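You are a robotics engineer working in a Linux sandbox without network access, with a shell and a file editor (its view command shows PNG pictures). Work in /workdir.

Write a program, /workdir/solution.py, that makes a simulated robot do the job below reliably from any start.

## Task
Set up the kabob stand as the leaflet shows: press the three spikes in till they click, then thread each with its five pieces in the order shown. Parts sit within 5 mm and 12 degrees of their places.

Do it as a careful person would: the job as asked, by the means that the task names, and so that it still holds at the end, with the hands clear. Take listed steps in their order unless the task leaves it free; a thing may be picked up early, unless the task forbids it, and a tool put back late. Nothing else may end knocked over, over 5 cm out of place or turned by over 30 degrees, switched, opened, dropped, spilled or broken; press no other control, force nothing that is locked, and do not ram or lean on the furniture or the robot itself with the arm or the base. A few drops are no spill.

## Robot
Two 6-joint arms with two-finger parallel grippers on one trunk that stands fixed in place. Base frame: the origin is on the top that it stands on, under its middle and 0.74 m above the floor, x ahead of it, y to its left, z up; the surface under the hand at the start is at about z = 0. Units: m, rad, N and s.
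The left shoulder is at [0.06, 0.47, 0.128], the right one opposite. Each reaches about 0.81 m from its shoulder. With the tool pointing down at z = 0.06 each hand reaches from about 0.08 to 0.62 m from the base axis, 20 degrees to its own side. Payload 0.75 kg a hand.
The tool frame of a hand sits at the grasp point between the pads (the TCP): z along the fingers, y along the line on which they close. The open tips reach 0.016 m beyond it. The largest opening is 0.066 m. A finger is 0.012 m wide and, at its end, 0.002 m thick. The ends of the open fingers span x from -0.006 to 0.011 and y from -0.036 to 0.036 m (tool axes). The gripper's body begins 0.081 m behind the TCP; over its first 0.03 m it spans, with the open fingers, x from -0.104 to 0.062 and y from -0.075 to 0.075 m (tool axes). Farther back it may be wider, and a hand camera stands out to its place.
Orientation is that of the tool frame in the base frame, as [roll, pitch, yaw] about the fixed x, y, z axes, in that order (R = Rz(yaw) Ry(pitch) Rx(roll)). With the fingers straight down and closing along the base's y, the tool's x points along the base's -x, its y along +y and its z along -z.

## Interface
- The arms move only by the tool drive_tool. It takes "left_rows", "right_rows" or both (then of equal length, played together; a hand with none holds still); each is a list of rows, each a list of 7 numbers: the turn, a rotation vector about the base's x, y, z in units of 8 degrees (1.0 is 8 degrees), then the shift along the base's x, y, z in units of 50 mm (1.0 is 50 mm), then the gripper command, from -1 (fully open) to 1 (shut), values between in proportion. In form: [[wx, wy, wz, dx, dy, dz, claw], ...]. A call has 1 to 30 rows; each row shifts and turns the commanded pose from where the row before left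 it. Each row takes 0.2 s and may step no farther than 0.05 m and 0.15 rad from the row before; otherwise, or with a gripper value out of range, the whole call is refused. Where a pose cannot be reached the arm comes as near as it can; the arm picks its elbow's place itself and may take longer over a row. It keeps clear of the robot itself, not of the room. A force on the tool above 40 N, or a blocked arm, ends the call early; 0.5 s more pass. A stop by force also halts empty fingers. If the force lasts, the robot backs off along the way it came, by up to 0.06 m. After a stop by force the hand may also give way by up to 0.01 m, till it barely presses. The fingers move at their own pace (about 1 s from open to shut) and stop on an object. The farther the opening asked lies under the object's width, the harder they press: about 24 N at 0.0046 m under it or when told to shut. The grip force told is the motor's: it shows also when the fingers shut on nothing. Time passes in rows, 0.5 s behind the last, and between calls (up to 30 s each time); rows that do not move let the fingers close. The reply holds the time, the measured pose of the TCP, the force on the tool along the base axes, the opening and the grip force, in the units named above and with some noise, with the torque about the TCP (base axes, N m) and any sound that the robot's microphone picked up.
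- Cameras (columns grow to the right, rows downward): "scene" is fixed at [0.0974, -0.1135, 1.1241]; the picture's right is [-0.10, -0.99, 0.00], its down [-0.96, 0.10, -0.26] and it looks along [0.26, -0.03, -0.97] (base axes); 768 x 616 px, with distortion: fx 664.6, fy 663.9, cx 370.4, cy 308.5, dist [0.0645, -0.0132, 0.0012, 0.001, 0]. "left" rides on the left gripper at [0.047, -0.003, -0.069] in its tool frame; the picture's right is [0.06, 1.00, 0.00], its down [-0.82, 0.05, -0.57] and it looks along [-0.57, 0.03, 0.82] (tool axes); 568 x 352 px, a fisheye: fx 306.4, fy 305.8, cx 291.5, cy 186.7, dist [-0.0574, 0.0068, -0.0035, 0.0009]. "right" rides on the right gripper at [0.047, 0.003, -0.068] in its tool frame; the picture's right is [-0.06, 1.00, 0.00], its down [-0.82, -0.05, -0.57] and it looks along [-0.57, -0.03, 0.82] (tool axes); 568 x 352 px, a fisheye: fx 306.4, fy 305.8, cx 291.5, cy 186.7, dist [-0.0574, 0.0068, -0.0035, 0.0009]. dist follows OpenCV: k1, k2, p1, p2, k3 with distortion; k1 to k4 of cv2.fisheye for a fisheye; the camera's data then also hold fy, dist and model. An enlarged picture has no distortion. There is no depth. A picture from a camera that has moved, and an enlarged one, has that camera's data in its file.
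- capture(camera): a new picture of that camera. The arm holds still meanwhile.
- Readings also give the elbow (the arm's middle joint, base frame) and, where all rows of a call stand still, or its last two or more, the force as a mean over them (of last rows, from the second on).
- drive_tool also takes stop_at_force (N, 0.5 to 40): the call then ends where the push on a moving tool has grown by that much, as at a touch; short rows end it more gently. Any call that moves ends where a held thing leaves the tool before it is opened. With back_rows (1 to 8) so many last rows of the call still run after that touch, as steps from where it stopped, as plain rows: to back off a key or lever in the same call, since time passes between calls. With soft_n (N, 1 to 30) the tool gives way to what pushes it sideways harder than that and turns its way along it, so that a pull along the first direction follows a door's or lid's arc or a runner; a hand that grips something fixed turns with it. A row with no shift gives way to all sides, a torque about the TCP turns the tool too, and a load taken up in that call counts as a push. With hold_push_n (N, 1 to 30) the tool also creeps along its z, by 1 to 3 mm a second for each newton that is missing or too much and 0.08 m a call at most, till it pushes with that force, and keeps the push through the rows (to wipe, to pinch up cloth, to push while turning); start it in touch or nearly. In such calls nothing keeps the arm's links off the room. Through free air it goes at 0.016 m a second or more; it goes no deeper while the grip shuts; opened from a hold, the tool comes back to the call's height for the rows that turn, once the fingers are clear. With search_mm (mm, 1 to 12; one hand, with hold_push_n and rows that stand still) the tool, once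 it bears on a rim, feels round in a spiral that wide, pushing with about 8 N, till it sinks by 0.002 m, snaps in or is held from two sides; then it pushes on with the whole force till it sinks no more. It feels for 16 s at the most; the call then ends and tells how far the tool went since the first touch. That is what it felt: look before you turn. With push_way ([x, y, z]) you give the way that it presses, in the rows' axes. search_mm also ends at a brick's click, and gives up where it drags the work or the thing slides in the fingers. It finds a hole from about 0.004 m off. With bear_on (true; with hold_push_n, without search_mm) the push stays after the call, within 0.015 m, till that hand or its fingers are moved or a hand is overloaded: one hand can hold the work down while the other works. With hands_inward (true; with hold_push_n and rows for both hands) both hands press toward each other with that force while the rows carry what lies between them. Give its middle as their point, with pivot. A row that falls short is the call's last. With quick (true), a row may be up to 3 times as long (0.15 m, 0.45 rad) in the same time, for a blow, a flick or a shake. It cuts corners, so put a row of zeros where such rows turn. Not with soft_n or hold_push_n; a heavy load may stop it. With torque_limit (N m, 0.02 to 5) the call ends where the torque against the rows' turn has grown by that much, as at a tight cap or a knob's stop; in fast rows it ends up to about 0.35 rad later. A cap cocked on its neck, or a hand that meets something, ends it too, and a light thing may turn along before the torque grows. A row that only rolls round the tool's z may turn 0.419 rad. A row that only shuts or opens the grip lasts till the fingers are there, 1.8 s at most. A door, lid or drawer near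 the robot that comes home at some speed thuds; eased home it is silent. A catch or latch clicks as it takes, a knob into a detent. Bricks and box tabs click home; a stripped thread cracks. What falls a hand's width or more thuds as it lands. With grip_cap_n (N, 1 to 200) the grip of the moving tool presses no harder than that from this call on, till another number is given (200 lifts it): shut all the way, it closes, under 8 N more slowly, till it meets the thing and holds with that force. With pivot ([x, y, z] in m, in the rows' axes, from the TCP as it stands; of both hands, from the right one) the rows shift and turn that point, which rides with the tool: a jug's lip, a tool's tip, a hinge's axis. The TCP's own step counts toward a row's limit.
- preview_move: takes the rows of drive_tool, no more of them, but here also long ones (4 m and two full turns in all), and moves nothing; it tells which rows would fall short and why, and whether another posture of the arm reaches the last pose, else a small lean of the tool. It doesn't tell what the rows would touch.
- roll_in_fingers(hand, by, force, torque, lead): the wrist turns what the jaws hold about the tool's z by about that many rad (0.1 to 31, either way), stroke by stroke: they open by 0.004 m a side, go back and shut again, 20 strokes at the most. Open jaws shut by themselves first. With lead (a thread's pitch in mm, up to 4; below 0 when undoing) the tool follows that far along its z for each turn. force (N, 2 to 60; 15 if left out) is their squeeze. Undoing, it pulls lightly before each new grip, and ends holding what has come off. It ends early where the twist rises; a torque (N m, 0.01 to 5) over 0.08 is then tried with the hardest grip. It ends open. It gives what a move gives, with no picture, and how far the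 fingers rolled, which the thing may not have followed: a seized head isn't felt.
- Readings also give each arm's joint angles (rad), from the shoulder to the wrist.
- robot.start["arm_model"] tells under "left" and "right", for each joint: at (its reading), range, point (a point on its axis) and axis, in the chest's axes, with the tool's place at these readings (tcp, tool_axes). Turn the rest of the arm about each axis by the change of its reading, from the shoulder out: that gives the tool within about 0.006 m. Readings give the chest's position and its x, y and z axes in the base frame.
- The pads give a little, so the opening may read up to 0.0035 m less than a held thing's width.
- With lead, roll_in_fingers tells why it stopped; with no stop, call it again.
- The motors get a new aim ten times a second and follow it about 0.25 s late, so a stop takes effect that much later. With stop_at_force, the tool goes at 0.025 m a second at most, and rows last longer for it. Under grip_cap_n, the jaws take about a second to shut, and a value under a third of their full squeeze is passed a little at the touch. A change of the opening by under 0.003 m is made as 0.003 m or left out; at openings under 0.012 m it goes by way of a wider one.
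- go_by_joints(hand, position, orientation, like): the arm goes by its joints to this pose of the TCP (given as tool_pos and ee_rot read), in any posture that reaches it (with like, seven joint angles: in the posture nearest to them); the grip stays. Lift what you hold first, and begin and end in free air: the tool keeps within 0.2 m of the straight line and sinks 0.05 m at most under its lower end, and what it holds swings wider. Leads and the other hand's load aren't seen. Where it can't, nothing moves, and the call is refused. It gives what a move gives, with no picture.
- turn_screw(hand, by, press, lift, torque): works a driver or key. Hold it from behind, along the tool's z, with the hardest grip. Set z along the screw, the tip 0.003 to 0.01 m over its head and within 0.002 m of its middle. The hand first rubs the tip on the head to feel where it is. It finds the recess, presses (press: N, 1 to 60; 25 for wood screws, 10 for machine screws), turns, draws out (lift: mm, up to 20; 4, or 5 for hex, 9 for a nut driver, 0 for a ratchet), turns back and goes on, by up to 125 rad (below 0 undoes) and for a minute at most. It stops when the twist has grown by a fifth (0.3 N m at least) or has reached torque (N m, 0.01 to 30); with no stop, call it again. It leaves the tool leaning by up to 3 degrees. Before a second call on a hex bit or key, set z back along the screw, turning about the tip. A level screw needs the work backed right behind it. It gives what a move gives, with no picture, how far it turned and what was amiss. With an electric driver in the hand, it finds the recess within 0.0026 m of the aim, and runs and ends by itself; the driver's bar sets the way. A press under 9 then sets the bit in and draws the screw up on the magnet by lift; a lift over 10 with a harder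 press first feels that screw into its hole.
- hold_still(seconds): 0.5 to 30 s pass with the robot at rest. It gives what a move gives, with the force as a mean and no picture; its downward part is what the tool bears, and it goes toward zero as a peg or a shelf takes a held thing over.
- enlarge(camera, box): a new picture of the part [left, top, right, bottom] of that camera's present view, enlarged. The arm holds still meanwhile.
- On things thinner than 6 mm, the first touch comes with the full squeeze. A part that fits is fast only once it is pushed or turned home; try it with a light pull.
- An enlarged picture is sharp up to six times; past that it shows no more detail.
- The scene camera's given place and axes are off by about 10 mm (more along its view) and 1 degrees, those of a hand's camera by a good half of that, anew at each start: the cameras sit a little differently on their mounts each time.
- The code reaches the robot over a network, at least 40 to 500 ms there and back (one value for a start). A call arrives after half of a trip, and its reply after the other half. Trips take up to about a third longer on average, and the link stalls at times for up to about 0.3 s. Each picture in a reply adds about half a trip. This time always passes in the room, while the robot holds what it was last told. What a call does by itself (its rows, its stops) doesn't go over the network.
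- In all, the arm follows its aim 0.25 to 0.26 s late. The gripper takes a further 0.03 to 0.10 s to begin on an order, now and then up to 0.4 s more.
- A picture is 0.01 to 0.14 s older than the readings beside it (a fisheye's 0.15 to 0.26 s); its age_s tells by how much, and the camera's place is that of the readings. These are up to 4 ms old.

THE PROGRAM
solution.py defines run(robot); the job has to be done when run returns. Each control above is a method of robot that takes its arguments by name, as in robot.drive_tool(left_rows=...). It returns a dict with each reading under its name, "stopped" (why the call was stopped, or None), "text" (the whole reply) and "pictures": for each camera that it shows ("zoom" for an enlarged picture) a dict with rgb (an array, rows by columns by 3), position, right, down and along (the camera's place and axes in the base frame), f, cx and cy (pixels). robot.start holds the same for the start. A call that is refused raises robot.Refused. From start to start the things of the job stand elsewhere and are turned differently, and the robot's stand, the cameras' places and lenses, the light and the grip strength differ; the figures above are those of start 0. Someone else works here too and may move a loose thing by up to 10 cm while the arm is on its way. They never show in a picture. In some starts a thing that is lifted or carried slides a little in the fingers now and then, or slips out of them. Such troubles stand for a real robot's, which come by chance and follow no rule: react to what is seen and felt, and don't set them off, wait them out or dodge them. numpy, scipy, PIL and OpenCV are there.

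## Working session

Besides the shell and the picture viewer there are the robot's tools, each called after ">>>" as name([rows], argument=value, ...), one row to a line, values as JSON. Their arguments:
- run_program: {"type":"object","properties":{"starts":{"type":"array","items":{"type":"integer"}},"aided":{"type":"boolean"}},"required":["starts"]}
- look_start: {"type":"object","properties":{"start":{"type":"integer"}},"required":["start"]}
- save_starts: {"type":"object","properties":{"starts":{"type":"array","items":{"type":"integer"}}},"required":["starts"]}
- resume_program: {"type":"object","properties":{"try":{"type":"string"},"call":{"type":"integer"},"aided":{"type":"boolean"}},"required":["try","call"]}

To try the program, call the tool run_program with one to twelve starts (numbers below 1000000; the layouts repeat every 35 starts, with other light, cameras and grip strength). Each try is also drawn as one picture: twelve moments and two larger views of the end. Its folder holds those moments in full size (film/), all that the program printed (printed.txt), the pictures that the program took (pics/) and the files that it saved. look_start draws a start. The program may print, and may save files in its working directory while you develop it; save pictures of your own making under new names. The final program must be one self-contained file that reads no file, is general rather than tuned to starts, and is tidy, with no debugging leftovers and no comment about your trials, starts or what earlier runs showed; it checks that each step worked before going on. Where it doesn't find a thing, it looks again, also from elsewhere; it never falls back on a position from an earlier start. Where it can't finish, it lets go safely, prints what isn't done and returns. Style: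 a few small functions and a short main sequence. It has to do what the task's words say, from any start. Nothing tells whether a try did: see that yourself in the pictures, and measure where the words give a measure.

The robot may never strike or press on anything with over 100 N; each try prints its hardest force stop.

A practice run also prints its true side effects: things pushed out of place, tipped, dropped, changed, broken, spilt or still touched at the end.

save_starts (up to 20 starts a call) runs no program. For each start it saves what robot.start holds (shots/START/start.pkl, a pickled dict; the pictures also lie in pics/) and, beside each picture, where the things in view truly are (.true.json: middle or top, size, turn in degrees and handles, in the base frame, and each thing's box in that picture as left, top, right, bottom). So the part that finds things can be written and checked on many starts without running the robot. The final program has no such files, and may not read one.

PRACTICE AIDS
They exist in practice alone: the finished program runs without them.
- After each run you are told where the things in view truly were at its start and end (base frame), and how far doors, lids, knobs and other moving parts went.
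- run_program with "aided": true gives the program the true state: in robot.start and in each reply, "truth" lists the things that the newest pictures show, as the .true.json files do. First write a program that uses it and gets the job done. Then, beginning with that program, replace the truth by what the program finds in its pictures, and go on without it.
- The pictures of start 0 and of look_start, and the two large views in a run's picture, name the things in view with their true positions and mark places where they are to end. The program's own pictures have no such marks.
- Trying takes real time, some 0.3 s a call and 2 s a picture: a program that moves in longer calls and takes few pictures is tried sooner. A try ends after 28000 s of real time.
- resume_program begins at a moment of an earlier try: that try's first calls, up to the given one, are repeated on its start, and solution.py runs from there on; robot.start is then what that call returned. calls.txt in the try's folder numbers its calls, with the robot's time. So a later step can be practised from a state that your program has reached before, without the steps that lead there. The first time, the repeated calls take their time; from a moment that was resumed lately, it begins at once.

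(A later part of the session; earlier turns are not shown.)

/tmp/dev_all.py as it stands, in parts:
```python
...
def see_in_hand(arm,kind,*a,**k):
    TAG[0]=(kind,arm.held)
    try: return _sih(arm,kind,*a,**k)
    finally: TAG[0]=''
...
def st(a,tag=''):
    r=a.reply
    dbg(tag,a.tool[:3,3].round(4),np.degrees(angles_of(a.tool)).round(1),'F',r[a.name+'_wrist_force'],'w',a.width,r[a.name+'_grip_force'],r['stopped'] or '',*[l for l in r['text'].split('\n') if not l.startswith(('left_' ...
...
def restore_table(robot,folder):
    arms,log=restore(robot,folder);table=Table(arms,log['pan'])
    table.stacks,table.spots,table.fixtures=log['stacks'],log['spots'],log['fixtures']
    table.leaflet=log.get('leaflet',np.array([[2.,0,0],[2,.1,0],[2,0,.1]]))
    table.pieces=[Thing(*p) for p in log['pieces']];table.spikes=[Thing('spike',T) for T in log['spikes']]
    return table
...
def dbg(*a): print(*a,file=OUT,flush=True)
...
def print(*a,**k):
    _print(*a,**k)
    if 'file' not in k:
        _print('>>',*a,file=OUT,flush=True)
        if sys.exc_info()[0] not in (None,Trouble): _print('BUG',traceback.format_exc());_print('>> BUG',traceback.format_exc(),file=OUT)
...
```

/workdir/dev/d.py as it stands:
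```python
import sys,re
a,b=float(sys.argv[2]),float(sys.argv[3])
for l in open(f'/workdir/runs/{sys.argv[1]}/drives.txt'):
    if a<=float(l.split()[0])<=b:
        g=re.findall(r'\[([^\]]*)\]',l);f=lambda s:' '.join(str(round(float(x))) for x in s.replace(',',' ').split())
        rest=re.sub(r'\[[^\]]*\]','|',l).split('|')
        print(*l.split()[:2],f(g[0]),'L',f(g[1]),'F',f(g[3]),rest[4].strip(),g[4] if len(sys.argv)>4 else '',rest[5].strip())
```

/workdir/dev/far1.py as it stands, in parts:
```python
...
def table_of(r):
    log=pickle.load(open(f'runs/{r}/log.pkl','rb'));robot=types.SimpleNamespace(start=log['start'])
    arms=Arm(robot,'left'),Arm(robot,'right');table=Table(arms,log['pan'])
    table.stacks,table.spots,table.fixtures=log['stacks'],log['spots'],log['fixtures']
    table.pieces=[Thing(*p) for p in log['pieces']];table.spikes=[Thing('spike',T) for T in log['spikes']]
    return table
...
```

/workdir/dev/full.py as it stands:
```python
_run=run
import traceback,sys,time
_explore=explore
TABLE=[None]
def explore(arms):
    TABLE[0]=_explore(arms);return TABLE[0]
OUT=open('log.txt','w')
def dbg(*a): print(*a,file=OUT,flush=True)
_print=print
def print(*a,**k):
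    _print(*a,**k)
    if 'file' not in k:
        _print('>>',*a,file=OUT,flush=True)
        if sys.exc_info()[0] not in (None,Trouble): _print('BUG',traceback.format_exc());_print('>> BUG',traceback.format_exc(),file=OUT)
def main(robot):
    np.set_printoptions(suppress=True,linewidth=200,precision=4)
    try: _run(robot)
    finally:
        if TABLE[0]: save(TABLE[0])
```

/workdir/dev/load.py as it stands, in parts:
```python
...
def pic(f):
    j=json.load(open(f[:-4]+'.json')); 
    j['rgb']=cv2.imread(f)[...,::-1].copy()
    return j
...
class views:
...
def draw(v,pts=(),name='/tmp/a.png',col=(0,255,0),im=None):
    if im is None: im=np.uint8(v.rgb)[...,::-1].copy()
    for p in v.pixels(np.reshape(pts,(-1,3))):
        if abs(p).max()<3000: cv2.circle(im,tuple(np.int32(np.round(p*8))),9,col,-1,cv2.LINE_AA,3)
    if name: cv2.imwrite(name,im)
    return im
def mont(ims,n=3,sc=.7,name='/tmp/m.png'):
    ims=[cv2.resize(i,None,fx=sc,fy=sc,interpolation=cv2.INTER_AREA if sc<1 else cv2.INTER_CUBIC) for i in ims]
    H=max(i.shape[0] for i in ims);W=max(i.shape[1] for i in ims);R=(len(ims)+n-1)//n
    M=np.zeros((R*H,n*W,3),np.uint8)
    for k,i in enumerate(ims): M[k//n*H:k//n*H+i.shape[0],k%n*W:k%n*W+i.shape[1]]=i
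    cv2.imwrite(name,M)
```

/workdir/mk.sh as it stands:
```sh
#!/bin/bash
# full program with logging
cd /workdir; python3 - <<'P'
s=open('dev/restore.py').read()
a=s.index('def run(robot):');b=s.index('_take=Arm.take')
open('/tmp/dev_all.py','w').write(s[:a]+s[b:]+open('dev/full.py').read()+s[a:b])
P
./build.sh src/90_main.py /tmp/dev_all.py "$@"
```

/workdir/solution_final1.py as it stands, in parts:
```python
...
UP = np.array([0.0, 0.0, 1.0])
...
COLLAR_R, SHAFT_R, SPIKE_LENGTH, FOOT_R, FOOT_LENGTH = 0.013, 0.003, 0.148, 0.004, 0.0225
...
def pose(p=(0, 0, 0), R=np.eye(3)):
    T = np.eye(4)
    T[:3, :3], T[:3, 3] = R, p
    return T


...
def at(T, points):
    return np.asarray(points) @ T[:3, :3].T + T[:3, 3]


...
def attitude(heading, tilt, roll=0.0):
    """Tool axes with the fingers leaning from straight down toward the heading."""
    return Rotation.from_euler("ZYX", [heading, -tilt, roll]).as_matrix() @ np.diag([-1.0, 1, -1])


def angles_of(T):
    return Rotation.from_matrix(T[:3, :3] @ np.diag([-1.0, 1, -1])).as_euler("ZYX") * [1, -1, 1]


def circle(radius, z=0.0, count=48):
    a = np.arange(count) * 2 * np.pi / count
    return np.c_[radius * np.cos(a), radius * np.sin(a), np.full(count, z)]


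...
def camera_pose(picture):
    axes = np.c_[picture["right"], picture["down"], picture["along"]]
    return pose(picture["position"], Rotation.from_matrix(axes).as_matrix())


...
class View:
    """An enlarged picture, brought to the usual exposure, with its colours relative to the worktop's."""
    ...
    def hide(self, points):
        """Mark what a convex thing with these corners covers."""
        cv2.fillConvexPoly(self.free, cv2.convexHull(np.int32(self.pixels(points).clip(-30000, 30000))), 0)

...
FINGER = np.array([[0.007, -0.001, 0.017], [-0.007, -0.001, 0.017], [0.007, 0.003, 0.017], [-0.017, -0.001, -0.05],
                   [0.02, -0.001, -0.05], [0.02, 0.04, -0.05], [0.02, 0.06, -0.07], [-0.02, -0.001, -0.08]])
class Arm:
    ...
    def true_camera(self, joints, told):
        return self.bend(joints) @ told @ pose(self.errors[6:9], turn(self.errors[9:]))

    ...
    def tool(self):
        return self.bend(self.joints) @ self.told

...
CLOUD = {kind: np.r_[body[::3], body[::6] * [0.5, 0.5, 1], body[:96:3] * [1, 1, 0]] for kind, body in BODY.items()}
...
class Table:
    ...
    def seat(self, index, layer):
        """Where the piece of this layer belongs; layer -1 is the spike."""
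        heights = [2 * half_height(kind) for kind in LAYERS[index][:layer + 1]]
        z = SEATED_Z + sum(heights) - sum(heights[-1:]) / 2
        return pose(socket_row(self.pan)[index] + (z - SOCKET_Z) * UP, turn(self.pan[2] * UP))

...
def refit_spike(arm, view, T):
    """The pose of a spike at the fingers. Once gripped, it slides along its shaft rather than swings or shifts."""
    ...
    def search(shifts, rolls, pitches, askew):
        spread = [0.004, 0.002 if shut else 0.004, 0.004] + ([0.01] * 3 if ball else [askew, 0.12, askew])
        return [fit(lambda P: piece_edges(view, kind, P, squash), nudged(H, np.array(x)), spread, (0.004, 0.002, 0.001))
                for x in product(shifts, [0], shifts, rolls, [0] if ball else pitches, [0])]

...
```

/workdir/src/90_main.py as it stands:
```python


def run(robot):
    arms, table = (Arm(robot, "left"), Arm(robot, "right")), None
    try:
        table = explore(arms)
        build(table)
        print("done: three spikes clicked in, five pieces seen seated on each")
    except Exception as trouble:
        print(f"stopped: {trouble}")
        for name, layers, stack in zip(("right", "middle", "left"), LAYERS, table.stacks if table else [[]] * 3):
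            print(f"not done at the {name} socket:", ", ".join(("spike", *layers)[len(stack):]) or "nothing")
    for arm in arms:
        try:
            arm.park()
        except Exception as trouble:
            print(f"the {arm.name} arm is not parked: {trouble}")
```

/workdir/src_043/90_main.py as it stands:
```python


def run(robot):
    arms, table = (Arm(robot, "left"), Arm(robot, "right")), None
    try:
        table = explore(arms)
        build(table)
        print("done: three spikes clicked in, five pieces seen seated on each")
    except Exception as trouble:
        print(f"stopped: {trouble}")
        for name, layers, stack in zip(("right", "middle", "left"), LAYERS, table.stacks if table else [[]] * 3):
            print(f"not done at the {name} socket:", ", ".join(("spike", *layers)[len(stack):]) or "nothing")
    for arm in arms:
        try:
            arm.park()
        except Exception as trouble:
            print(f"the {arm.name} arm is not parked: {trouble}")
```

>>> run_program(starts=[1269], aided=true)

```text
start 1269: the program ran to its end; ended at 642 s after 425 calls; force stops 0; side effects: none; picture: runs/046_start1269/film.png
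truly, at the start (base frame, m): iron drip pan middle [0.398, -0.058, 0.013], turned -79.0 degrees; zucchini wheel middle [0.488, -0.313, 0.014], turned -97.0 degrees; beef meatball middle [0.597, 0.184, 0.016], turned -166.0 degrees; red onion wheel middle [0.504, -0.245, 0.009], turned 125.0 degrees; paneer cube middle [0.402, 0.37, 0.025], turned 157.0 degrees; yellow tomato middle [0.148, -0.278, 0.015], turned 13.0 degrees; red onion wheel middle [0.39, -0.385, 0.013], turned -88.0 degrees; paneer cube middle [0.272, -0.009, 0.013], turned -107.0 degrees; yellow tomato middle [0.325, -0.362, 0.019], turned -141.0 degrees; zucchini wheel middle [0.251, -0.538, 0.01], turned -149.0 degrees; beef meatball middle [0.397, 0.256, 0.028], turned -90.0 degrees; zucchini wheel middle [0.322, -0.434, 0.014], turned -89.0 degrees; beef meatball middle [0.569, 0.374, 0.016], turned 54.0 degrees; red onion wheel middle [0.503, -0.459, 0.013], turned 151.0 degrees; paneer cube middle [0.261, -0.068, 0.013], turned 116.0 degrees; yellow tomato middle [0.407, -0.548, 0.015], turned -166.0 degrees
truly, at the end (base frame, m): iron drip pan middle [0.398, -0.058, 0.013], turned -79.0 degrees; zucchini wheel middle [0.488, -0.313, 0.014], turned -97.0 degrees; beef meatball middle [0.597, 0.184, 0.016], turned -166.0 degrees; red onion wheel middle [0.504, -0.245, 0.009], turned 125.0 degrees; paneer cube middle [0.399, 0.373, 0.025], turned 157.0 degrees; yellow tomato middle [0.148, -0.278, 0.015], turned 13.0 degrees; red onion wheel middle [0.39, -0.385, 0.013], turned -88.0 degrees; paneer cube middle [0.272, -0.009, 0.013], turned -107.0 degrees; yellow tomato middle [0.325, -0.362, 0.019], turned -141.0 degrees; zucchini wheel middle [0.251, -0.538, 0.01], turned -149.0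 degrees; beef meatball middle [0.394, 0.259, 0.028], turned -90.0 degrees; zucchini wheel middle [0.322, -0.434, 0.014], turned -89.0 degrees; beef meatball middle [0.569, 0.374, 0.016], turned 54.0 degrees; red onion wheel middle [0.503, -0.459, 0.013], turned 151.0 degrees; paneer cube middle [0.261, -0.068, 0.013], turned 116.0 degrees; yellow tomato middle [0.407, -0.548, 0.015], turned -166.0 degrees
done: three spikes clicked in, five pieces seen seated on each
```

```bash
cd /workdir && cp solution_final1.py solution.py && md5sum solution.py && cut -c1-200 runs/046_start1269/log.txt
```

```text
64480cfb6ecf03f5a8948cfe2abed471  solution.py
right 24 [ 0.1  0.2 -0.3 -0.8 -3.3 -0.1] [-0.5  3.3 -0.5] [ 1.2 -0.3 -0.1] miss [0.15 0.3  0.9 ] [0.03 0.16 0.12 0.26] [ 0.4099 -0.0589  1.7506]
left 24 [-0.7  0.1 -0.3  0.7 -1.   1.2] [-0.2  0.2  3. ] [0.5 0.1 0. ] miss [0.16 0.41 1.01] [0.01 0.26 0.26 0.24] [ 0.4063 -0.0566  1.7526]
  inspect spike left [0.0024 0.0005 0.0002] [ 0.003 -0.011  1.   ] 0.93
SPIKE 0 0 left [10. 52.  0.]
  socket [ 1.5 -0.1  2.7] 0.97
  pregrasp [-0.9  1.3  2.3] 0.91
  grip [-1.6 -0.3  0.5] 0.0048 27.8
  in hand [12.1  0.4  9.3] [-0.   1.4  0. ] 0.83 0.0048
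  in hand [ 0.8 -0.4  0.5] [ 0.1 -0.1 -0.1] 0.88 0.0048
  pressed True [ 0.8 -2.6 17. ] [ 0.421  -0.1305  0.0681]
  inspect spike left [-0.0006  0.0011 -0.0004] [-0.001 -0.007  1.   ] 0.94
  inspect spike left [ 0.0008 -0.0001 -0.0006] [ 0.003 -0.009  1.   ] 0.95
SPIKE 1 1 left [ 0. 46.  0.]
  socket [ 0.2 -0.3  2.5] 0.98
  pregrasp [-0.8  1.5  2.7] 0.9
  grip [-1.1 -0.1 -1.2] 0.0047 27.7
  in hand [-0.4  0.2 -1.1] [-0.1 -0.5  0.1] 0.72 0.0047
  in hand [ 0.6  0.2 -0.2] [-0.2 -0.6  0.2] 0.74 0.0047
  pressed True [-4.4  8.7 19.3] [ 0.4055 -0.0563  0.0514]
SPIKE 2 2 left [20. 46.  0.]
  socket [-1.8 -1.3  1.9] 0.93
  pregrasp [-2.1  2.2  2.9] 0.91
  grip [-2.3 -0.6 -1.1] 0.0044 27.9
  in hand [-1.1  0.6 -0.1] [ 0.1  0.1 -0.1] 0.68 0.0044
  in hand [ 0.  -0.6 -0.1] [-0.  -0.2  0. ] 0.7 0.0044
  pressed True [-2.1  6.5 22.1] [0.3878 0.0225 0.0507]
>> done: three spikes clicked in, five pieces seen seated on each
```

```bash
cd /workdir && cat > dev/miss1.py <<'P'
import sys,glob,re;sys.path.insert(0,'dev')
from far1 import *
run,like='045_start1269','046_start1269'
T=[float(l.split()[1]) for l in open(f'runs/{run}/calls.txt') if 'enlarge' in l]
F=sorted(glob.glob(f'runs/{run}/pics/*zoom.png'),key=lambda f:int(f.split('/')[-1].split('_')[0]))
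V=views(like);t=table_of(like);arm=t.arms[0];log=pickle.load(open(f'runs/{like}/log.pkl','rb'))
def get(time,width):
    P=pic(F[np.argmin(abs(np.array(T)-time))]);told=camera_pose(P)@inv(arm.mount)
    arm.errors=log['left'].copy();arm.errors[:6]=0;arm.told=told;arm.width=width
    v=View(P,V.D[-1]['wood']);v.T=arm.true_camera(arm.joints,v.told)
    for s in (1,-1): v.hide(at(arm.tool,(FINGER+[0,width/2,0])*[1,s,1]))
    return v
def foot(H): return (at(H,[0,0,-FOOT_LENGTH])*1000).round(1)
if __name__=='__main__':
    for i,d in enumerate(V.D):
        if d['tag']: print(i,round(d['t']),(d['tag'][1][:3,3]*1000).round(1),d['tag'][1][:3,2].round(3),foot(d['tag'][1]))
    H=[d['tag'][1] for d in V.D if d['tag']][0];ims=[]
    for time in (371,387,461):
        v=get(time,0.0047);arm.opening=0
        P,a=refit_spike(arm,v,arm.tool@H);H=inv(arm.tool)@P
        print(time,(H[:3,3]*1000).round(1),H[:3,2].round(3),foot(H),round(a,2),arm.told[:3,3],np.degrees(angles_of(arm.told)).round(1))
        ims.append(draw(v,at(P,np.r_[circle(COLLAR_R),circle(COLLAR_R,-.003),circle(FOOT_R,-FOOT_LENGTH),CLOUD['spike']]),name=None))
    mont(ims,3,.75)
P
python3 dev/miss1.py; python3 dev/d.py 046_start1269 380 425
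```

```text
67 366 [12.8  0.  19.6] [-0.784 -0.002 -0.621] [30.4  0.1 33.6]
68 386 [24.8  0.4 29. ] [-0.799 -0.003 -0.601] [42.8  0.4 42.5]
74 482 [11.4  0.  18.7] [-0.715  0.006 -0.699] [27.5 -0.1 34.5]
75 496 [11.   0.2 17.6] [-0.709  0.005 -0.705] [27.   0.1 33.5]
79 584 [10.5  0.  19.7] [-0.711  0.001 -0.704] [26.4 -0.  35.6]
80 599 [ 9.4  0.6 19.6] [-0.712  0.004 -0.702] [25.4  0.5 35.4]
371 [11.5  0.2 16.6] [-0.766 -0.003 -0.643] [28.7  0.3 31.1] 0.78 [0.483 0.185 0.125] [-3.9 51.6  3.7]
387 [11.7  0.3 15.3] [-0.753 -0.004 -0.658] [28.6  0.4 30.1] 0.78 [ 0.409 -0.131  0.107] [-64.2  48.6   3.5]
461 [18.1 -1.  21. ] [-0.751 -0.001 -0.66 ] [35.  -0.9 35.8] 0.5 [ 0.412 -0.136  0.129] [-63.3  47.1   2.2]
380.5 l 411 -130 191 L 0 F 1 -2 2 0.0048 27.8  
382.1 l 411 -128 154 L 0 F 0 -2 0 0.0048 28.0  
383.4 l 410 -129 134 L 0 F 1 -1 2 0.0048 28.0  
384.4 l 410 -130 126 L 0 F 1 -1 1 0.0048 28.1  
385.8 l 409 -130 125 L 0 F 0 0 1 0.0048 28.0  
388.8 l 409 -130 123 L 0 F 0 0 1 0.0048 28.2  
391.0 l 408 -130 102 L 0 F 0 -1 2 0.0048 27.6  
392.0 l 409 -129 98 L 0 F -1 1 1 0.0048 28.5  
393.0 l 409 -129 95 L 0 F 1 0 2 0.0048 28.4  
394.0 l 410 -129 88 L 0 F -1 2 0 0.0048 28.6  
395.1 l 410 -129 83 L 0 F -4 5 3 0.0048 28.3  
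396.2 l 410 -132 80 L 0 F 1 -1 2 0.0048 28.5  
397.3 l 409 -131 78 L 0 F 2 -2 2 0.0048 28.3  
398.3 l 409 -131 75 L 0 F 3 -5 2 0.0048 27.8  
399.3 l 408 -129 70 L 0 F 1 -1 3 0.0048 27.4  
400.6 l 408 -129 69 L 0 F -1 2 6 0.0048 28.3  
401.8 l 409 -130 67 L 0 F 0 0 6 0.0048 28.2  
403.1 l 408 -130 66 L 0 F -1 2 8 0.0048 27.9  
404.4 l 409 -130 66 L 0 F -1 2 9 0.0048 28.3  
405.6 l 409 -130 66 L 0 F -2 2 12 0.0048 27.8  
406.8 l 409 -130 66 L 0 F -3 5 14 0.0048 27.6  
408.0 l 409 -130 66 L 0 F -4 6 15 0.0048 27.7  
409.3 l 409 -131 66 L 0 F -1 3 16 0.0047 27.9  
410.6 l 409 -132 65 L 0 F 1 -3 17 0.0048 28.1  heard: snap
412.4 l 409 -132 65 L 0 F -1 2 9 0.0047 28.1  
413.9 l 409 -131 62 L 0 F 1 0 3 0.0238 0.1  
414.9 l 408 -130 65 L 0 F -4 3 0 0.0238 0.1  
416.1 l 411 -131 78 L 0 F 0 0 -3 0.0238 0.1  
417.5 l 409 -133 128 L 0 F -1 0 -3 0.0238 0.0  
419.0 l 411 -131 180 L 0 F 0 0 -2 0.0238 0.1  
420.4 l 410 -131 232 L 0 F -2 4 -2 0.0238 0.0  
424.7 l 297 302 261 L 0 F 2 -2 1 0.066 0.1  
```

View /tmp/m.png

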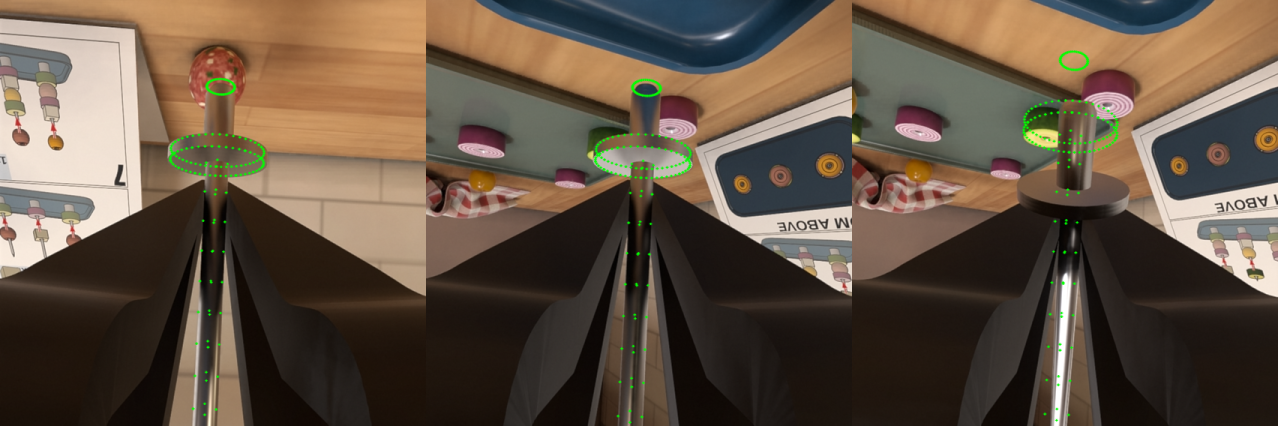

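```bash
cd /workdir && cat > solution.py <<'P'
def run(robot):
    r=robot.start
    print([l for l in r['text'].split('\n') if not l.startswith(('right_','chest','left_joint','left_elbow','left_wrist_torque'))][:9], r['left_tool_pos'], r['left_width'])
P
```

```text
(no output)
```

>>> resume_program(try="045_start1269", call=257)

```text
start 1269: the program ran to its end; ended at 423 s after 0 calls; force stops 0; side effects: stand spike is still touched; picture: runs/047_start1269/film.png
truly, at the start (base frame, m): iron drip pan middle [0.398, -0.058, 0.013], turned -79.0 degrees; zucchini wheel middle [0.488, -0.313, 0.014], turned -97.0 degrees; beef meatball middle [0.597, 0.184, 0.016], turned -166.0 degrees; red onion wheel middle [0.504, -0.245, 0.009], turned 125.0 degrees; paneer cube middle [0.402, 0.37, 0.025], turned 157.0 degrees; yellow tomato middle [0.148, -0.278, 0.015], turned 13.0 degrees; red onion wheel middle [0.39, -0.385, 0.013], turned -88.0 degrees; paneer cube middle [0.272, -0.009, 0.013], turned -107.0 degrees; yellow tomato middle [0.325, -0.362, 0.019], turned -141.0 degrees; zucchini wheel middle [0.251, -0.538, 0.01], turned -149.0 degrees; beef meatball middle [0.397, 0.256, 0.028], turned -90.0 degrees; zucchini wheel middle [0.322, -0.434, 0.014], turned -89.0 degrees; beef meatball middle [0.569, 0.374, 0.016], turned 54.0 degrees; red onion wheel middle [0.503, -0.459, 0.013], turned 151.0 degrees; paneer cube middle [0.261, -0.068, 0.013], turned 116.0 degrees; yellow tomato middle [0.407, -0.548, 0.015], turned -166.0 degrees
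truly, at the end (base frame, m): iron drip pan middle [0.398, -0.058, 0.013], turned -79.0 degrees; zucchini wheel middle [0.488, -0.313, 0.014], turned -97.0 degrees; beef meatball middle [0.597, 0.184, 0.016], turned -166.0 degrees; red onion wheel middle [0.504, -0.245, 0.009], turned 125.0 degrees; paneer cube middle [0.402, 0.371, 0.025], turned 157.0 degrees; yellow tomato middle [0.148, -0.278, 0.015], turned 13.0 degrees; red onion wheel middle [0.39, -0.385, 0.013], turned -88.0 degrees; paneer cube middle [0.272, -0.009, 0.013], turned -107.0 degrees; yellow tomato middle [0.325, -0.362, 0.019], turned -141.0 degrees; zucchini wheel middle [0.251, -0.538, 0.01], turned -149.0 degrees; beef meatball middle [0.396, 0.257, 0.028], turned -90.0 degrees; zucchini wheel middle [0.322, -0.434, 0.014], turned -89.0 degrees; beef meatball middle [0.569, 0.374, 0.016], turned 54.0 degrees; red onion wheel middle [0.503, -0.459, 0.013], turned 151.0 degrees; paneer cube middle [0.261, -0.068, 0.013], turned 116.0 degrees; yellow tomato middle [0.407, -0.548, 0.015], turned -166.0 degrees
['t: 423.0', 'left_tool_pos: [0.4148, -0.1368, 0.0598]', 'left_ee_rot: [3.112, 0.843, 2.045]', 'left_wrist_force: [0.0, -1.4, 8.1]', 'left_mean force: [0.55, -1.18, 8.33]', 'left_width: 0.0047', 'left_grip_force: 28.1', "left joints allow a turn about the tool's z of: [2.967, -3.142]", 'the left tool went since the first touch: [0.0029, -0.0041, -0.0042]'] [0.4148, -0.1368, 0.0598] 0.0047
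```

>>> resume_program(try="045_start1269", call=286)

```text
start 1269: the program ran to its end; ended at 461 s after 0 calls; force stops 0; side effects: stand spike is still touched; picture: runs/048_start1269/film.png
truly, at the start (base frame, m): iron drip pan middle [0.398, -0.058, 0.013], turned -79.0 degrees; zucchini wheel middle [0.488, -0.313, 0.014], turned -97.0 degrees; beef meatball middle [0.597, 0.184, 0.016], turned -166.0 degrees; red onion wheel middle [0.504, -0.245, 0.009], turned 125.0 degrees; paneer cube middle [0.402, 0.37, 0.025], turned 157.0 degrees; yellow tomato middle [0.148, -0.278, 0.015], turned 13.0 degrees; red onion wheel middle [0.39, -0.385, 0.013], turned -88.0 degrees; paneer cube middle [0.272, -0.009, 0.013], turned -107.0 degrees; yellow tomato middle [0.325, -0.362, 0.019], turned -141.0 degrees; zucchini wheel middle [0.251, -0.538, 0.01], turned -149.0 degrees; beef meatball middle [0.397, 0.256, 0.028], turned -90.0 degrees; zucchini wheel middle [0.322, -0.434, 0.014], turned -89.0 degrees; beef meatball middle [0.569, 0.374, 0.016], turned 54.0 degrees; red onion wheel middle [0.503, -0.459, 0.013], turned 151.0 degrees; paneer cube middle [0.261, -0.068, 0.013], turned 116.0 degrees; yellow tomato middle [0.407, -0.548, 0.015], turned -166.0 degrees
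truly, at the end (base frame, m): iron drip pan middle [0.398, -0.058, 0.013], turned -79.0 degrees; zucchini wheel middle [0.488, -0.313, 0.014], turned -97.0 degrees; beef meatball middle [0.597, 0.184, 0.016], turned -166.0 degrees; red onion wheel middle [0.504, -0.245, 0.009], turned 125.0 degrees; paneer cube middle [0.402, 0.371, 0.025], turned 157.0 degrees; yellow tomato middle [0.148, -0.278, 0.015], turned 13.0 degrees; red onion wheel middle [0.39, -0.385, 0.013], turned -88.0 degrees; paneer cube middle [0.272, -0.009, 0.013], turned -107.0 degrees; yellow tomato middle [0.325, -0.362, 0.019], turned -141.0 degrees; zucchini wheel middle [0.251, -0.538, 0.01], turned -149.0 degrees; beef meatball middle [0.396, 0.257, 0.028], turned -90.0 degrees; zucchini wheel middle [0.322, -0.434, 0.014], turned -89.0 degrees; beef meatball middle [0.569, 0.374, 0.016], turned 54.0 degrees; red onion wheel middle [0.503, -0.459, 0.013], turned 151.0 degrees; paneer cube middle [0.261, -0.068, 0.013], turned 116.0 degrees; yellow tomato middle [0.407, -0.548, 0.015], turned -166.0 degrees
['t: 460.9', 'left_tool_pos: [0.4125, -0.1363, 0.1292]', 'left_ee_rot: [3.105, 0.822, 2.038]', 'left_wrist_force: [0.3, -0.6, -3.1]', 'left_mean force: [0.55, -0.76, -3.0]', 'left_width: 0.0018', 'left_grip_force: 28.1'] [0.4125, -0.1363, 0.1292] 0.0018
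```

```bash
cd /workdir && cp solution_final1.py solution.py
```

```text
(no output)
```

```bash
cd /workdir && for r in runs/03[89]_* runs/04[0-2]_*; do [ -f $r/log.txt ] && grep -A1 -B3 -H "searched" $r/log.txt | sed 's#runs/##; s#/log.txt##; s/  */ /g' | cut -c1-120 | grep -v "grip \[" ; done | head -70; cat runs/03[89]_*/log.txt runs/04[0-2]_*/log.txt | grep -c "pressed True"; cat runs/03[89]_*/log.txt runs/04[0-2]_*/log.txt | grep -c "pressed False"; cat runs/0[34]*/drives.txt | awk '{for(i=1;i<=NF;i++) if ($i ~ /^0\.00[0-3][0-9]*$/ || $i ~ /^-0\.00[0-9]*$/) if ($(i+1)+0>15 && $(i+1)+0<40) {print $i; break}}' | sort | uniq -c | tr '\n' ';' | sed 's/  */ /g'
```

```text
038_start1151- in hand [-0. 1.2 -1.2] [ 0.8 -0.5 -0.7] 0.64 0.0047
038_start1151- in hand [ 0.1 -0.6 -0.2] [ 0.1 -0.5 -0.1] 0.6 0.0047
038_start1151: searched [-0.3 2.3 0.8] None
038_start1151- pressed True [-4.1 6. 16.9] [ 0.325 -0.0676 0.0474]
038_start1163- in hand [-0.4 -0.3 0.4] [ 0.2 0. -0.2] 0.68 0.0045
038_start1163- in hand [-0.3 0.3 0.4] [-0.1 0.2 0.1] 0.68 0.0045
038_start1163: searched [-1.9 2.1 -0.3] None
038_start1163- pressed True [-0.7 4.6 19.9] [ 0.3261 -0.1626 0.0477]
--
038_start1163- in hand [-0.4 -0.1 0.3] [-0.1 -1.1 0.1] 0.7 0.0045
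038_start1163- in hand [ 0.7 -0.3 -0.2] [ 0.1 -0.4 -0.1] 0.73 0.0046
038_start1163: searched [ 2.3 2.4 -0.9] stopped in row 5 (left hand): it sank and bears again, or is held from two sides
038_start1163- pressed True [-3.7 6.3 17.3] [ 0.3287 -0.0882 0.046 ]
039_start1160- in hand [ 0. -0.4 -0. ] [ 0.1 -0. -0.1] 0.66 0.0046
039_start1160- in hand [-0.1 0.2 0.6] [-0.1 -0.3 0.1] 0.8 0.0046
039_start1160: searched [-0.4 0.6 1.8] stopped in row 5 (left hand): it sank and bears again, or is held from two sides;
039_start1160- pressed True [-3.7 10.5 20.5] [ 0.3064 -0.1469 0.0523]
--
039_start1160- in hand [-0.3 0. 0.4] [ 0.3 0.4 -0.3] 0.74 0.005
039_start1160- in hand [ 1.1 -0. 1.5] [-0.1 -0.4 0.1] 0.81 0.005
039_start1160: searched [ 1.1 -0.6 7.5] stopped in row 5 (left hand): it sank and bears again, or is held from two sides
039_start1160- pressed True [-0.3 0.6 19.5] [ 0.3117 -0.0694 0.0506]
039_start1173- in hand [-0.2 -0.5 0.1] [ 0. -0.1 -0. ] 0.77 0.0045
039_start1173- in hand [ 1.3 1.2 -2. ] [-0.1 -0.1 0.2] 0.75 0.0045
039_start1173: searched [1.7 2.1 1.4] None
039_start1173- pressed True [-7.9 7.3 22.5] [0.3153 0.0213 0.0515]
--
039_start1173- in hand [-0.1 0.6 0.2] [ 0. -0.1 -0. ] 0.8 0.0045
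039_start1173- in hand [ 0.8 -0.4 -1. ] [-0. -0. 0.] 0.77 0.0045
039_start1173: searched [-0.5 1.3 -0.9] stopped in row 5 (left hand): it sank and bears again, or is held from two sides
039_start1173- pressed True [-5.1 9.5 7.1] [0.3163 0.1015 0.0515]
039_start1183- in hand [-0.2 1. -0.7] [ 0.2 0. -0.3] 0.63 0.0048
039_start1183- in hand [-0.2 -1.3 0.1] [ 0. -0.1 -0. ] 0.68 0.0048
039_start1183: searched [-0.2 0.1 7.9] stopped in row 5 (left hand): it sank and bears again, or is held from two sides;
039_start1183- pressed True [ 0.1 1.1 15.8] [0.3575 0.1377 0.0481]
039_start1186- in hand [-0.9 1.3 0. ] [ 0.6 0. -0.6] 0.83 0.0043
039_start1186- in hand [ 1. -0.1 2. ] [ 0.3 -8.6 -0.3] 0.69 0.0043
039_start1186: searched [ 0.4 -13.7 7.3] stopped in row 5 (right hand): it sank and bears again, or is held from two sid
039_start1186- in hand [-4.3 0. -6.4] [ 0.2 -0.1 -0.1] 0.57 0.0043
039_start1186- in hand [-0.2 0.4 0.6] [-0.6 -0.1 0.4] 0.6 0.0043
039_start1186: searched [-2.5 5.8 9. ] stopped in row 5 (right hand): it sank and bears again, or is held from two sides
039_start1186- pressed False [-6.3 -4.9 35.2] [ 0.3668 -0.2194 0.0567]
--
039_start1186- in hand [ 0. -0.6 -1.1] [ 0.1 -0.6 -0.1] 0.67 0.0046
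039_start1186- in hand [-0.2 -0. 0.3] [ 0.1 0. -0.1] 0.72 0.0046
039_start1186: searched [-1.2 1.4 -0.6] None
039_start1186- pressed True [-0.9 5.4 19.8] [ 0.342 -0.1434 0.0497]
--
039_start1186- in hand [ 0. -0.3 0.2] [ 0. 0. -0.] 0.76 0.0046
039_start1186- in hand [-0.1 -0.8 -0.4] [-0.5 -0.1 0.6] 0.82 0.0046
039_start1186: searched [1.4 1.9 1.4] None
039_start1186- pressed True [-7.1 4.3 22. ] [ 0.325 -0.0636 0.0514]
040_start1226- in hand [-0.2 0.3 -0.2] [-0.1 0. 0.2] 0.61 0.0045
040_start1226- in hand [ 0.3 0. -0.6] [ 0. -0.4 -0. ] 0.71 0.0047
040_start1226: searched [ 0.6 -1.1 -0.9] stopped in row 5 (left hand): it sank and bears again, or is held from two side
040_start1226- pressed True [-4.2 9.8 23.9] [ 0.355 -0.1811 0.0455]
--
040_start1226- in hand [0. 0.3 0.3] [ 0.1 0.1 -0.1] 0.78 0.0047
040_start1226- in hand [ 0.6 0.2 -0.4] [-0.1 -0.4 0.1] 0.83 0.0047
040_start1226: searched [ 3.4 1.1 -1.1] None
040_start1226- pressed True [-3.9 8. 19. ] [ 0.3459 -0.102 0.0475]
040_start1229- in hand [-0.2 0.7 -0.5] [ 0.1 -0.4 -0.1] 0.64 0.0046
040_start1229- in hand [ 0.5 0.1 -0.2] [ 0.1 0.1 -0.1] 0.64 0.0046
040_start1229: searched [-0.3 3.1 4. ] stopped in row 5 (left hand): it sank and bears again, or is held from two sides;
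040_start1229- pressed True [-2.3 6.5 20.2] [ 0.3025 -0.114 0.0473]
040_start1232- in hand [-0.3 0.6 -0.3] [ 0.2 -0.5 -0.2] 0.81 0.0048
040_start1232- in hand [-0.6 -0.5 0.7] [ 0. 0.5 -0. ] 0.76 0.0048
040_start1232: searched [-0.9 0.8 -0.3] None
040_start1232- pressed True [-4.3 7.4 17.2] [0.3767 0.0025 0.0493]
--
104
8
 1 0.0022; 1 0.0025; 2 0.0028; 2 0.003; 1 0.0039;
```

```bash
cd /workdir && cat > dev/srch.py <<'P'
import glob,re,numpy as np
for f in sorted(glob.glob('runs/03[89]_*/log.txt')+glob.glob('runs/04[0-2]_*/log.txt')):
    L=open(f).read().split('\n');s=''
    for i,l in enumerate(L):
        if l.startswith('SPIKE'): s+=' |'
        if l.startswith('  searched'):
            v=[float(x) for x in re.search(r'\[([^\]]*)\]',l).group(1).split()];s+=f' s({np.hypot(*v[:2]):.0f},{v[2]:.0f}{"" if "None" in l else "k" if "sank" in l else "?"})'
        if l.startswith('  pressed'): s+=' OK' if 'True' in l else ' FAIL'
        if l.startswith('>>') and 'spike' in l and 'its spike' not in l and 'done' not in l: s+=' <'+l[3:28]+'>'
    if 's(' in s or 'FAIL' in s: print(f[5:8],f[14:18],s[:250])
P
python3 dev/srch.py; grep -h "0.0022 \|0.0025 2\|0.0028 2" runs/0[34]*/drives.txt | cut -c1-90 | head -4; grep -h -B1 "has left its place" runs/0[34]*/log.txt | grep "in hand" | awk '{print $NF}' | sort | uniq -c | tr '\n' ';' | sed 's/  */ /g'
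```

```text
038 1151  | OK | OK | s(2,1) OK <the spike is not where it> <the spike is not where it>
038 1163  | OK | s(3,-0) OK | s(3,-1k) OK
039 1160  | s(1,2k) OK | s(1,8k) OK | OK
039 1173  | OK | s(3,1) OK | s(1,-1k) OK
039 1183  | s(0,8k) OK | OK | OK
039 1186  | s(14,7k) s(6,9k) FAIL OK | s(2,-1) OK | s(2,1) OK
040 1226  | s(1,-1k) OK | s(4,-1) OK | OK
040 1229  | OK | OK | s(3,4k) OK
040 1232  | s(1,-0) OK | s(4,10k) OK | OK
040 1234  | OK | OK | s(4,1) OK
040 1237  | FAIL FAIL FAIL FAIL <the spike does not get in> | | | | |
041 1237  | OK | | s(6,16) s(5,6k) OK | s(7,16) s(3,18) s(10,5k) FAIL FAIL FAIL <the spike has left its pl> <no arm can bring a spike > <no arm can bring a spike > <no arm can bring a spike > <no arm can bring a spike > <no arm can bring a spike > <no arm can
041 1238  | OK | s(1,-1k) OK | OK
041 1239  | OK | OK | s(0,7k) OK
041 1240  | s(1,2k) OK | OK | s(8,16) s(2,1) OK
041 1241  | OK | s(3,1) OK | OK
042 1249  | OK | s(2,-0) OK | s(0,1k) OK
512.2 l [ 326.8 -163.6   36. ] lead [0] [0] [ 1.8 -2.6  0.3] 0.0022 29.8 [1.051, 0.927, 0.
 4 0.0; 1 0.0004; 1 0.0025; 1 0.0028;
```

```bash
cd /workdir && cat dev/ed.py | head -20; cat > /tmp/t1.py <<'P'
def main(robot):
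    table=restore_table(robot,'046_start1269');arm=table.arms[0];arm.opening=0
    arm.held=pose([0.0117,0.0003,0.0153],inv(attitude(0,np.arccos(0.658))))
    st(arm,'now');dbg(table.seat(0,-1)[:3,3])
    see_in_hand(arm,'spike',[table.seat(0,-1)[:3,3]-0.02*UP])
    S=arm.tool@arm.held;dbg(S[:3,3],S[:3,2],at(S,-FOOT_LENGTH*UP))
P
./mk.sh /tmp/t1.py
```

```text
def sub(f,a,b,n=1):
    f='/workdir/src/'+f;s=open(f).read(); assert s.count(a)>=1,(f,a); open(f,'w').write(s.replace(a,b) if n==0 else s.replace(a,b,n))
def between(f,a,b,new):
    f='/workdir/src/'+f;s=open(f).read();i=s.index(a);j=s.index(b,i) if b else len(s);open(f,'w').write(s[:i]+new+s[j:])
```

>>> resume_program(try="045_start1269", call=257)

```text
start 1269: the program ran to its end; ended at 426 s after 3 calls; force stops 0; side effects: stand spike is still touched; picture: runs/049_start1269/film.png
truly, at the start (base frame, m): iron drip pan middle [0.398, -0.058, 0.013], turned -79.0 degrees; zucchini wheel middle [0.488, -0.313, 0.014], turned -97.0 degrees; beef meatball middle [0.597, 0.184, 0.016], turned -166.0 degrees; red onion wheel middle [0.504, -0.245, 0.009], turned 125.0 degrees; paneer cube middle [0.402, 0.37, 0.025], turned 157.0 degrees; yellow tomato middle [0.148, -0.278, 0.015], turned 13.0 degrees; red onion wheel middle [0.39, -0.385, 0.013], turned -88.0 degrees; paneer cube middle [0.272, -0.009, 0.013], turned -107.0 degrees; yellow tomato middle [0.325, -0.362, 0.019], turned -141.0 degrees; zucchini wheel middle [0.251, -0.538, 0.01], turned -149.0 degrees; beef meatball middle [0.397, 0.256, 0.028], turned -90.0 degrees; zucchini wheel middle [0.322, -0.434, 0.014], turned -89.0 degrees; beef meatball middle [0.569, 0.374, 0.016], turned 54.0 degrees; red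 onion wheel middle [0.503, -0.459, 0.013], turned 151.0 degrees; paneer cube middle [0.261, -0.068, 0.013], turned 116.0 degrees; yellow tomato middle [0.407, -0.548, 0.015], turned -166.0 degrees
truly, at the end (base frame, m): iron drip pan middle [0.398, -0.058, 0.013], turned -79.0 degrees; zucchini wheel middle [0.488, -0.313, 0.014], turned -97.0 degrees; beef meatball middle [0.597, 0.184, 0.016], turned -166.0 degrees; red onion wheel middle [0.504, -0.245, 0.009], turned 125.0 degrees; paneer cube middle [0.402, 0.371, 0.025], turned 157.0 degrees; yellow tomato middle [0.148, -0.278, 0.015], turned 13.0 degrees; red onion wheel middle [0.39, -0.385, 0.013], turned -88.0 degrees; paneer cube middle [0.272, -0.009, 0.013], turned -107.0 degrees; yellow tomato middle [0.325, -0.362, 0.019], turned -141.0 degrees; zucchini wheel middle [0.251, -0.538, 0.01], turned -149.0 degrees; beef meatball middle [0.396, 0.257, 0.028], turned -90.0 degrees; zucchini wheel middle [0.322, -0.434, 0.014], turned -89.0 degrees; beef meatball middle [0.569, 0.374, 0.016], turned 54.0 degrees; red onion wheel middle [0.503, -0.459, 0.013], turned 151.0 degrees; paneer cube middle [0.261, -0.068, 0.013], turned 116.0 degrees; yellow tomato middle [0.407, -0.548, 0.015], turned -166.0 degrees
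```

```bash
cd /workdir && cp solution_final1.py solution.py; cut -c1-250 runs/049_start1269/log.txt; cp $(ls runs/049_start1269/pics/*zoom.png | tail -1) /tmp/a.png
```

```text
now [ 0.425  -0.1365  0.0628] [-59.3  49.5  -0.7] F [0.0, -2.2, 7.6] w 0.0047 28.4 
[ 0.4224 -0.1373  0.029 ]
  in hand [ 1.1 -0.1  1.5] [ 0.1  0.  -0.1] 0.54 0.0047
[ 0.4274 -0.1403  0.0422] [0.0032 0.0143 0.9999] [ 0.4273 -0.1406  0.0197]
```

View /tmp/a.png

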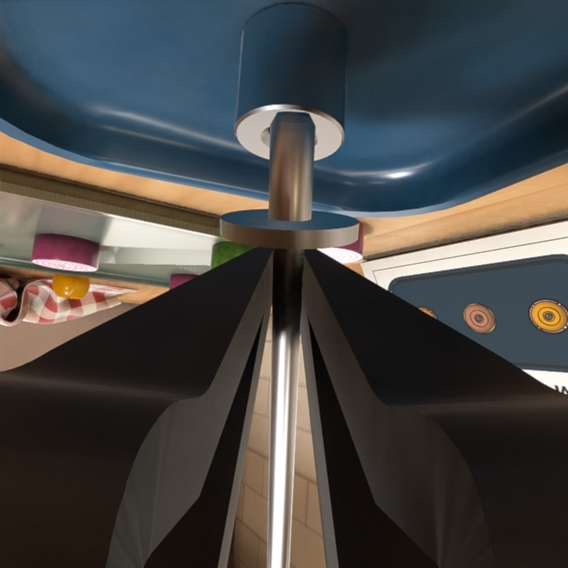

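```bash
cd /workdir && md5sum solution.py solution_final1.py && wc -l src/* solution.py && ls
```

```text
64480cfb6ecf03f5a8948cfe2abed471  solution.py
64480cfb6ecf03f5a8948cfe2abed471  solution_final1.py
     6 src/00_head.txt
     2 src/05_dbg.py
    93 src/10_geometry.py
   229 src/20_view.py
    78 src/25_spike.py
   120 src/26_pieces.py
    26 src/27_leaflet.py
   223 src/30_arm.py
    71 src/40_calib.py
   143 src/50_table.py
   180 src/55_plan.py
   370 src/60_steps.py
   140 src/70_job.py
    17 src/90_main.py
  1674 solution.py
  3372 total
__pycache__
build.sh
dev
drives.txt
final.sh
log.txt
mk.sh
pics
runs
shots
solution.py
solution_042.py
solution_final1.py
src
src_043
start0
```

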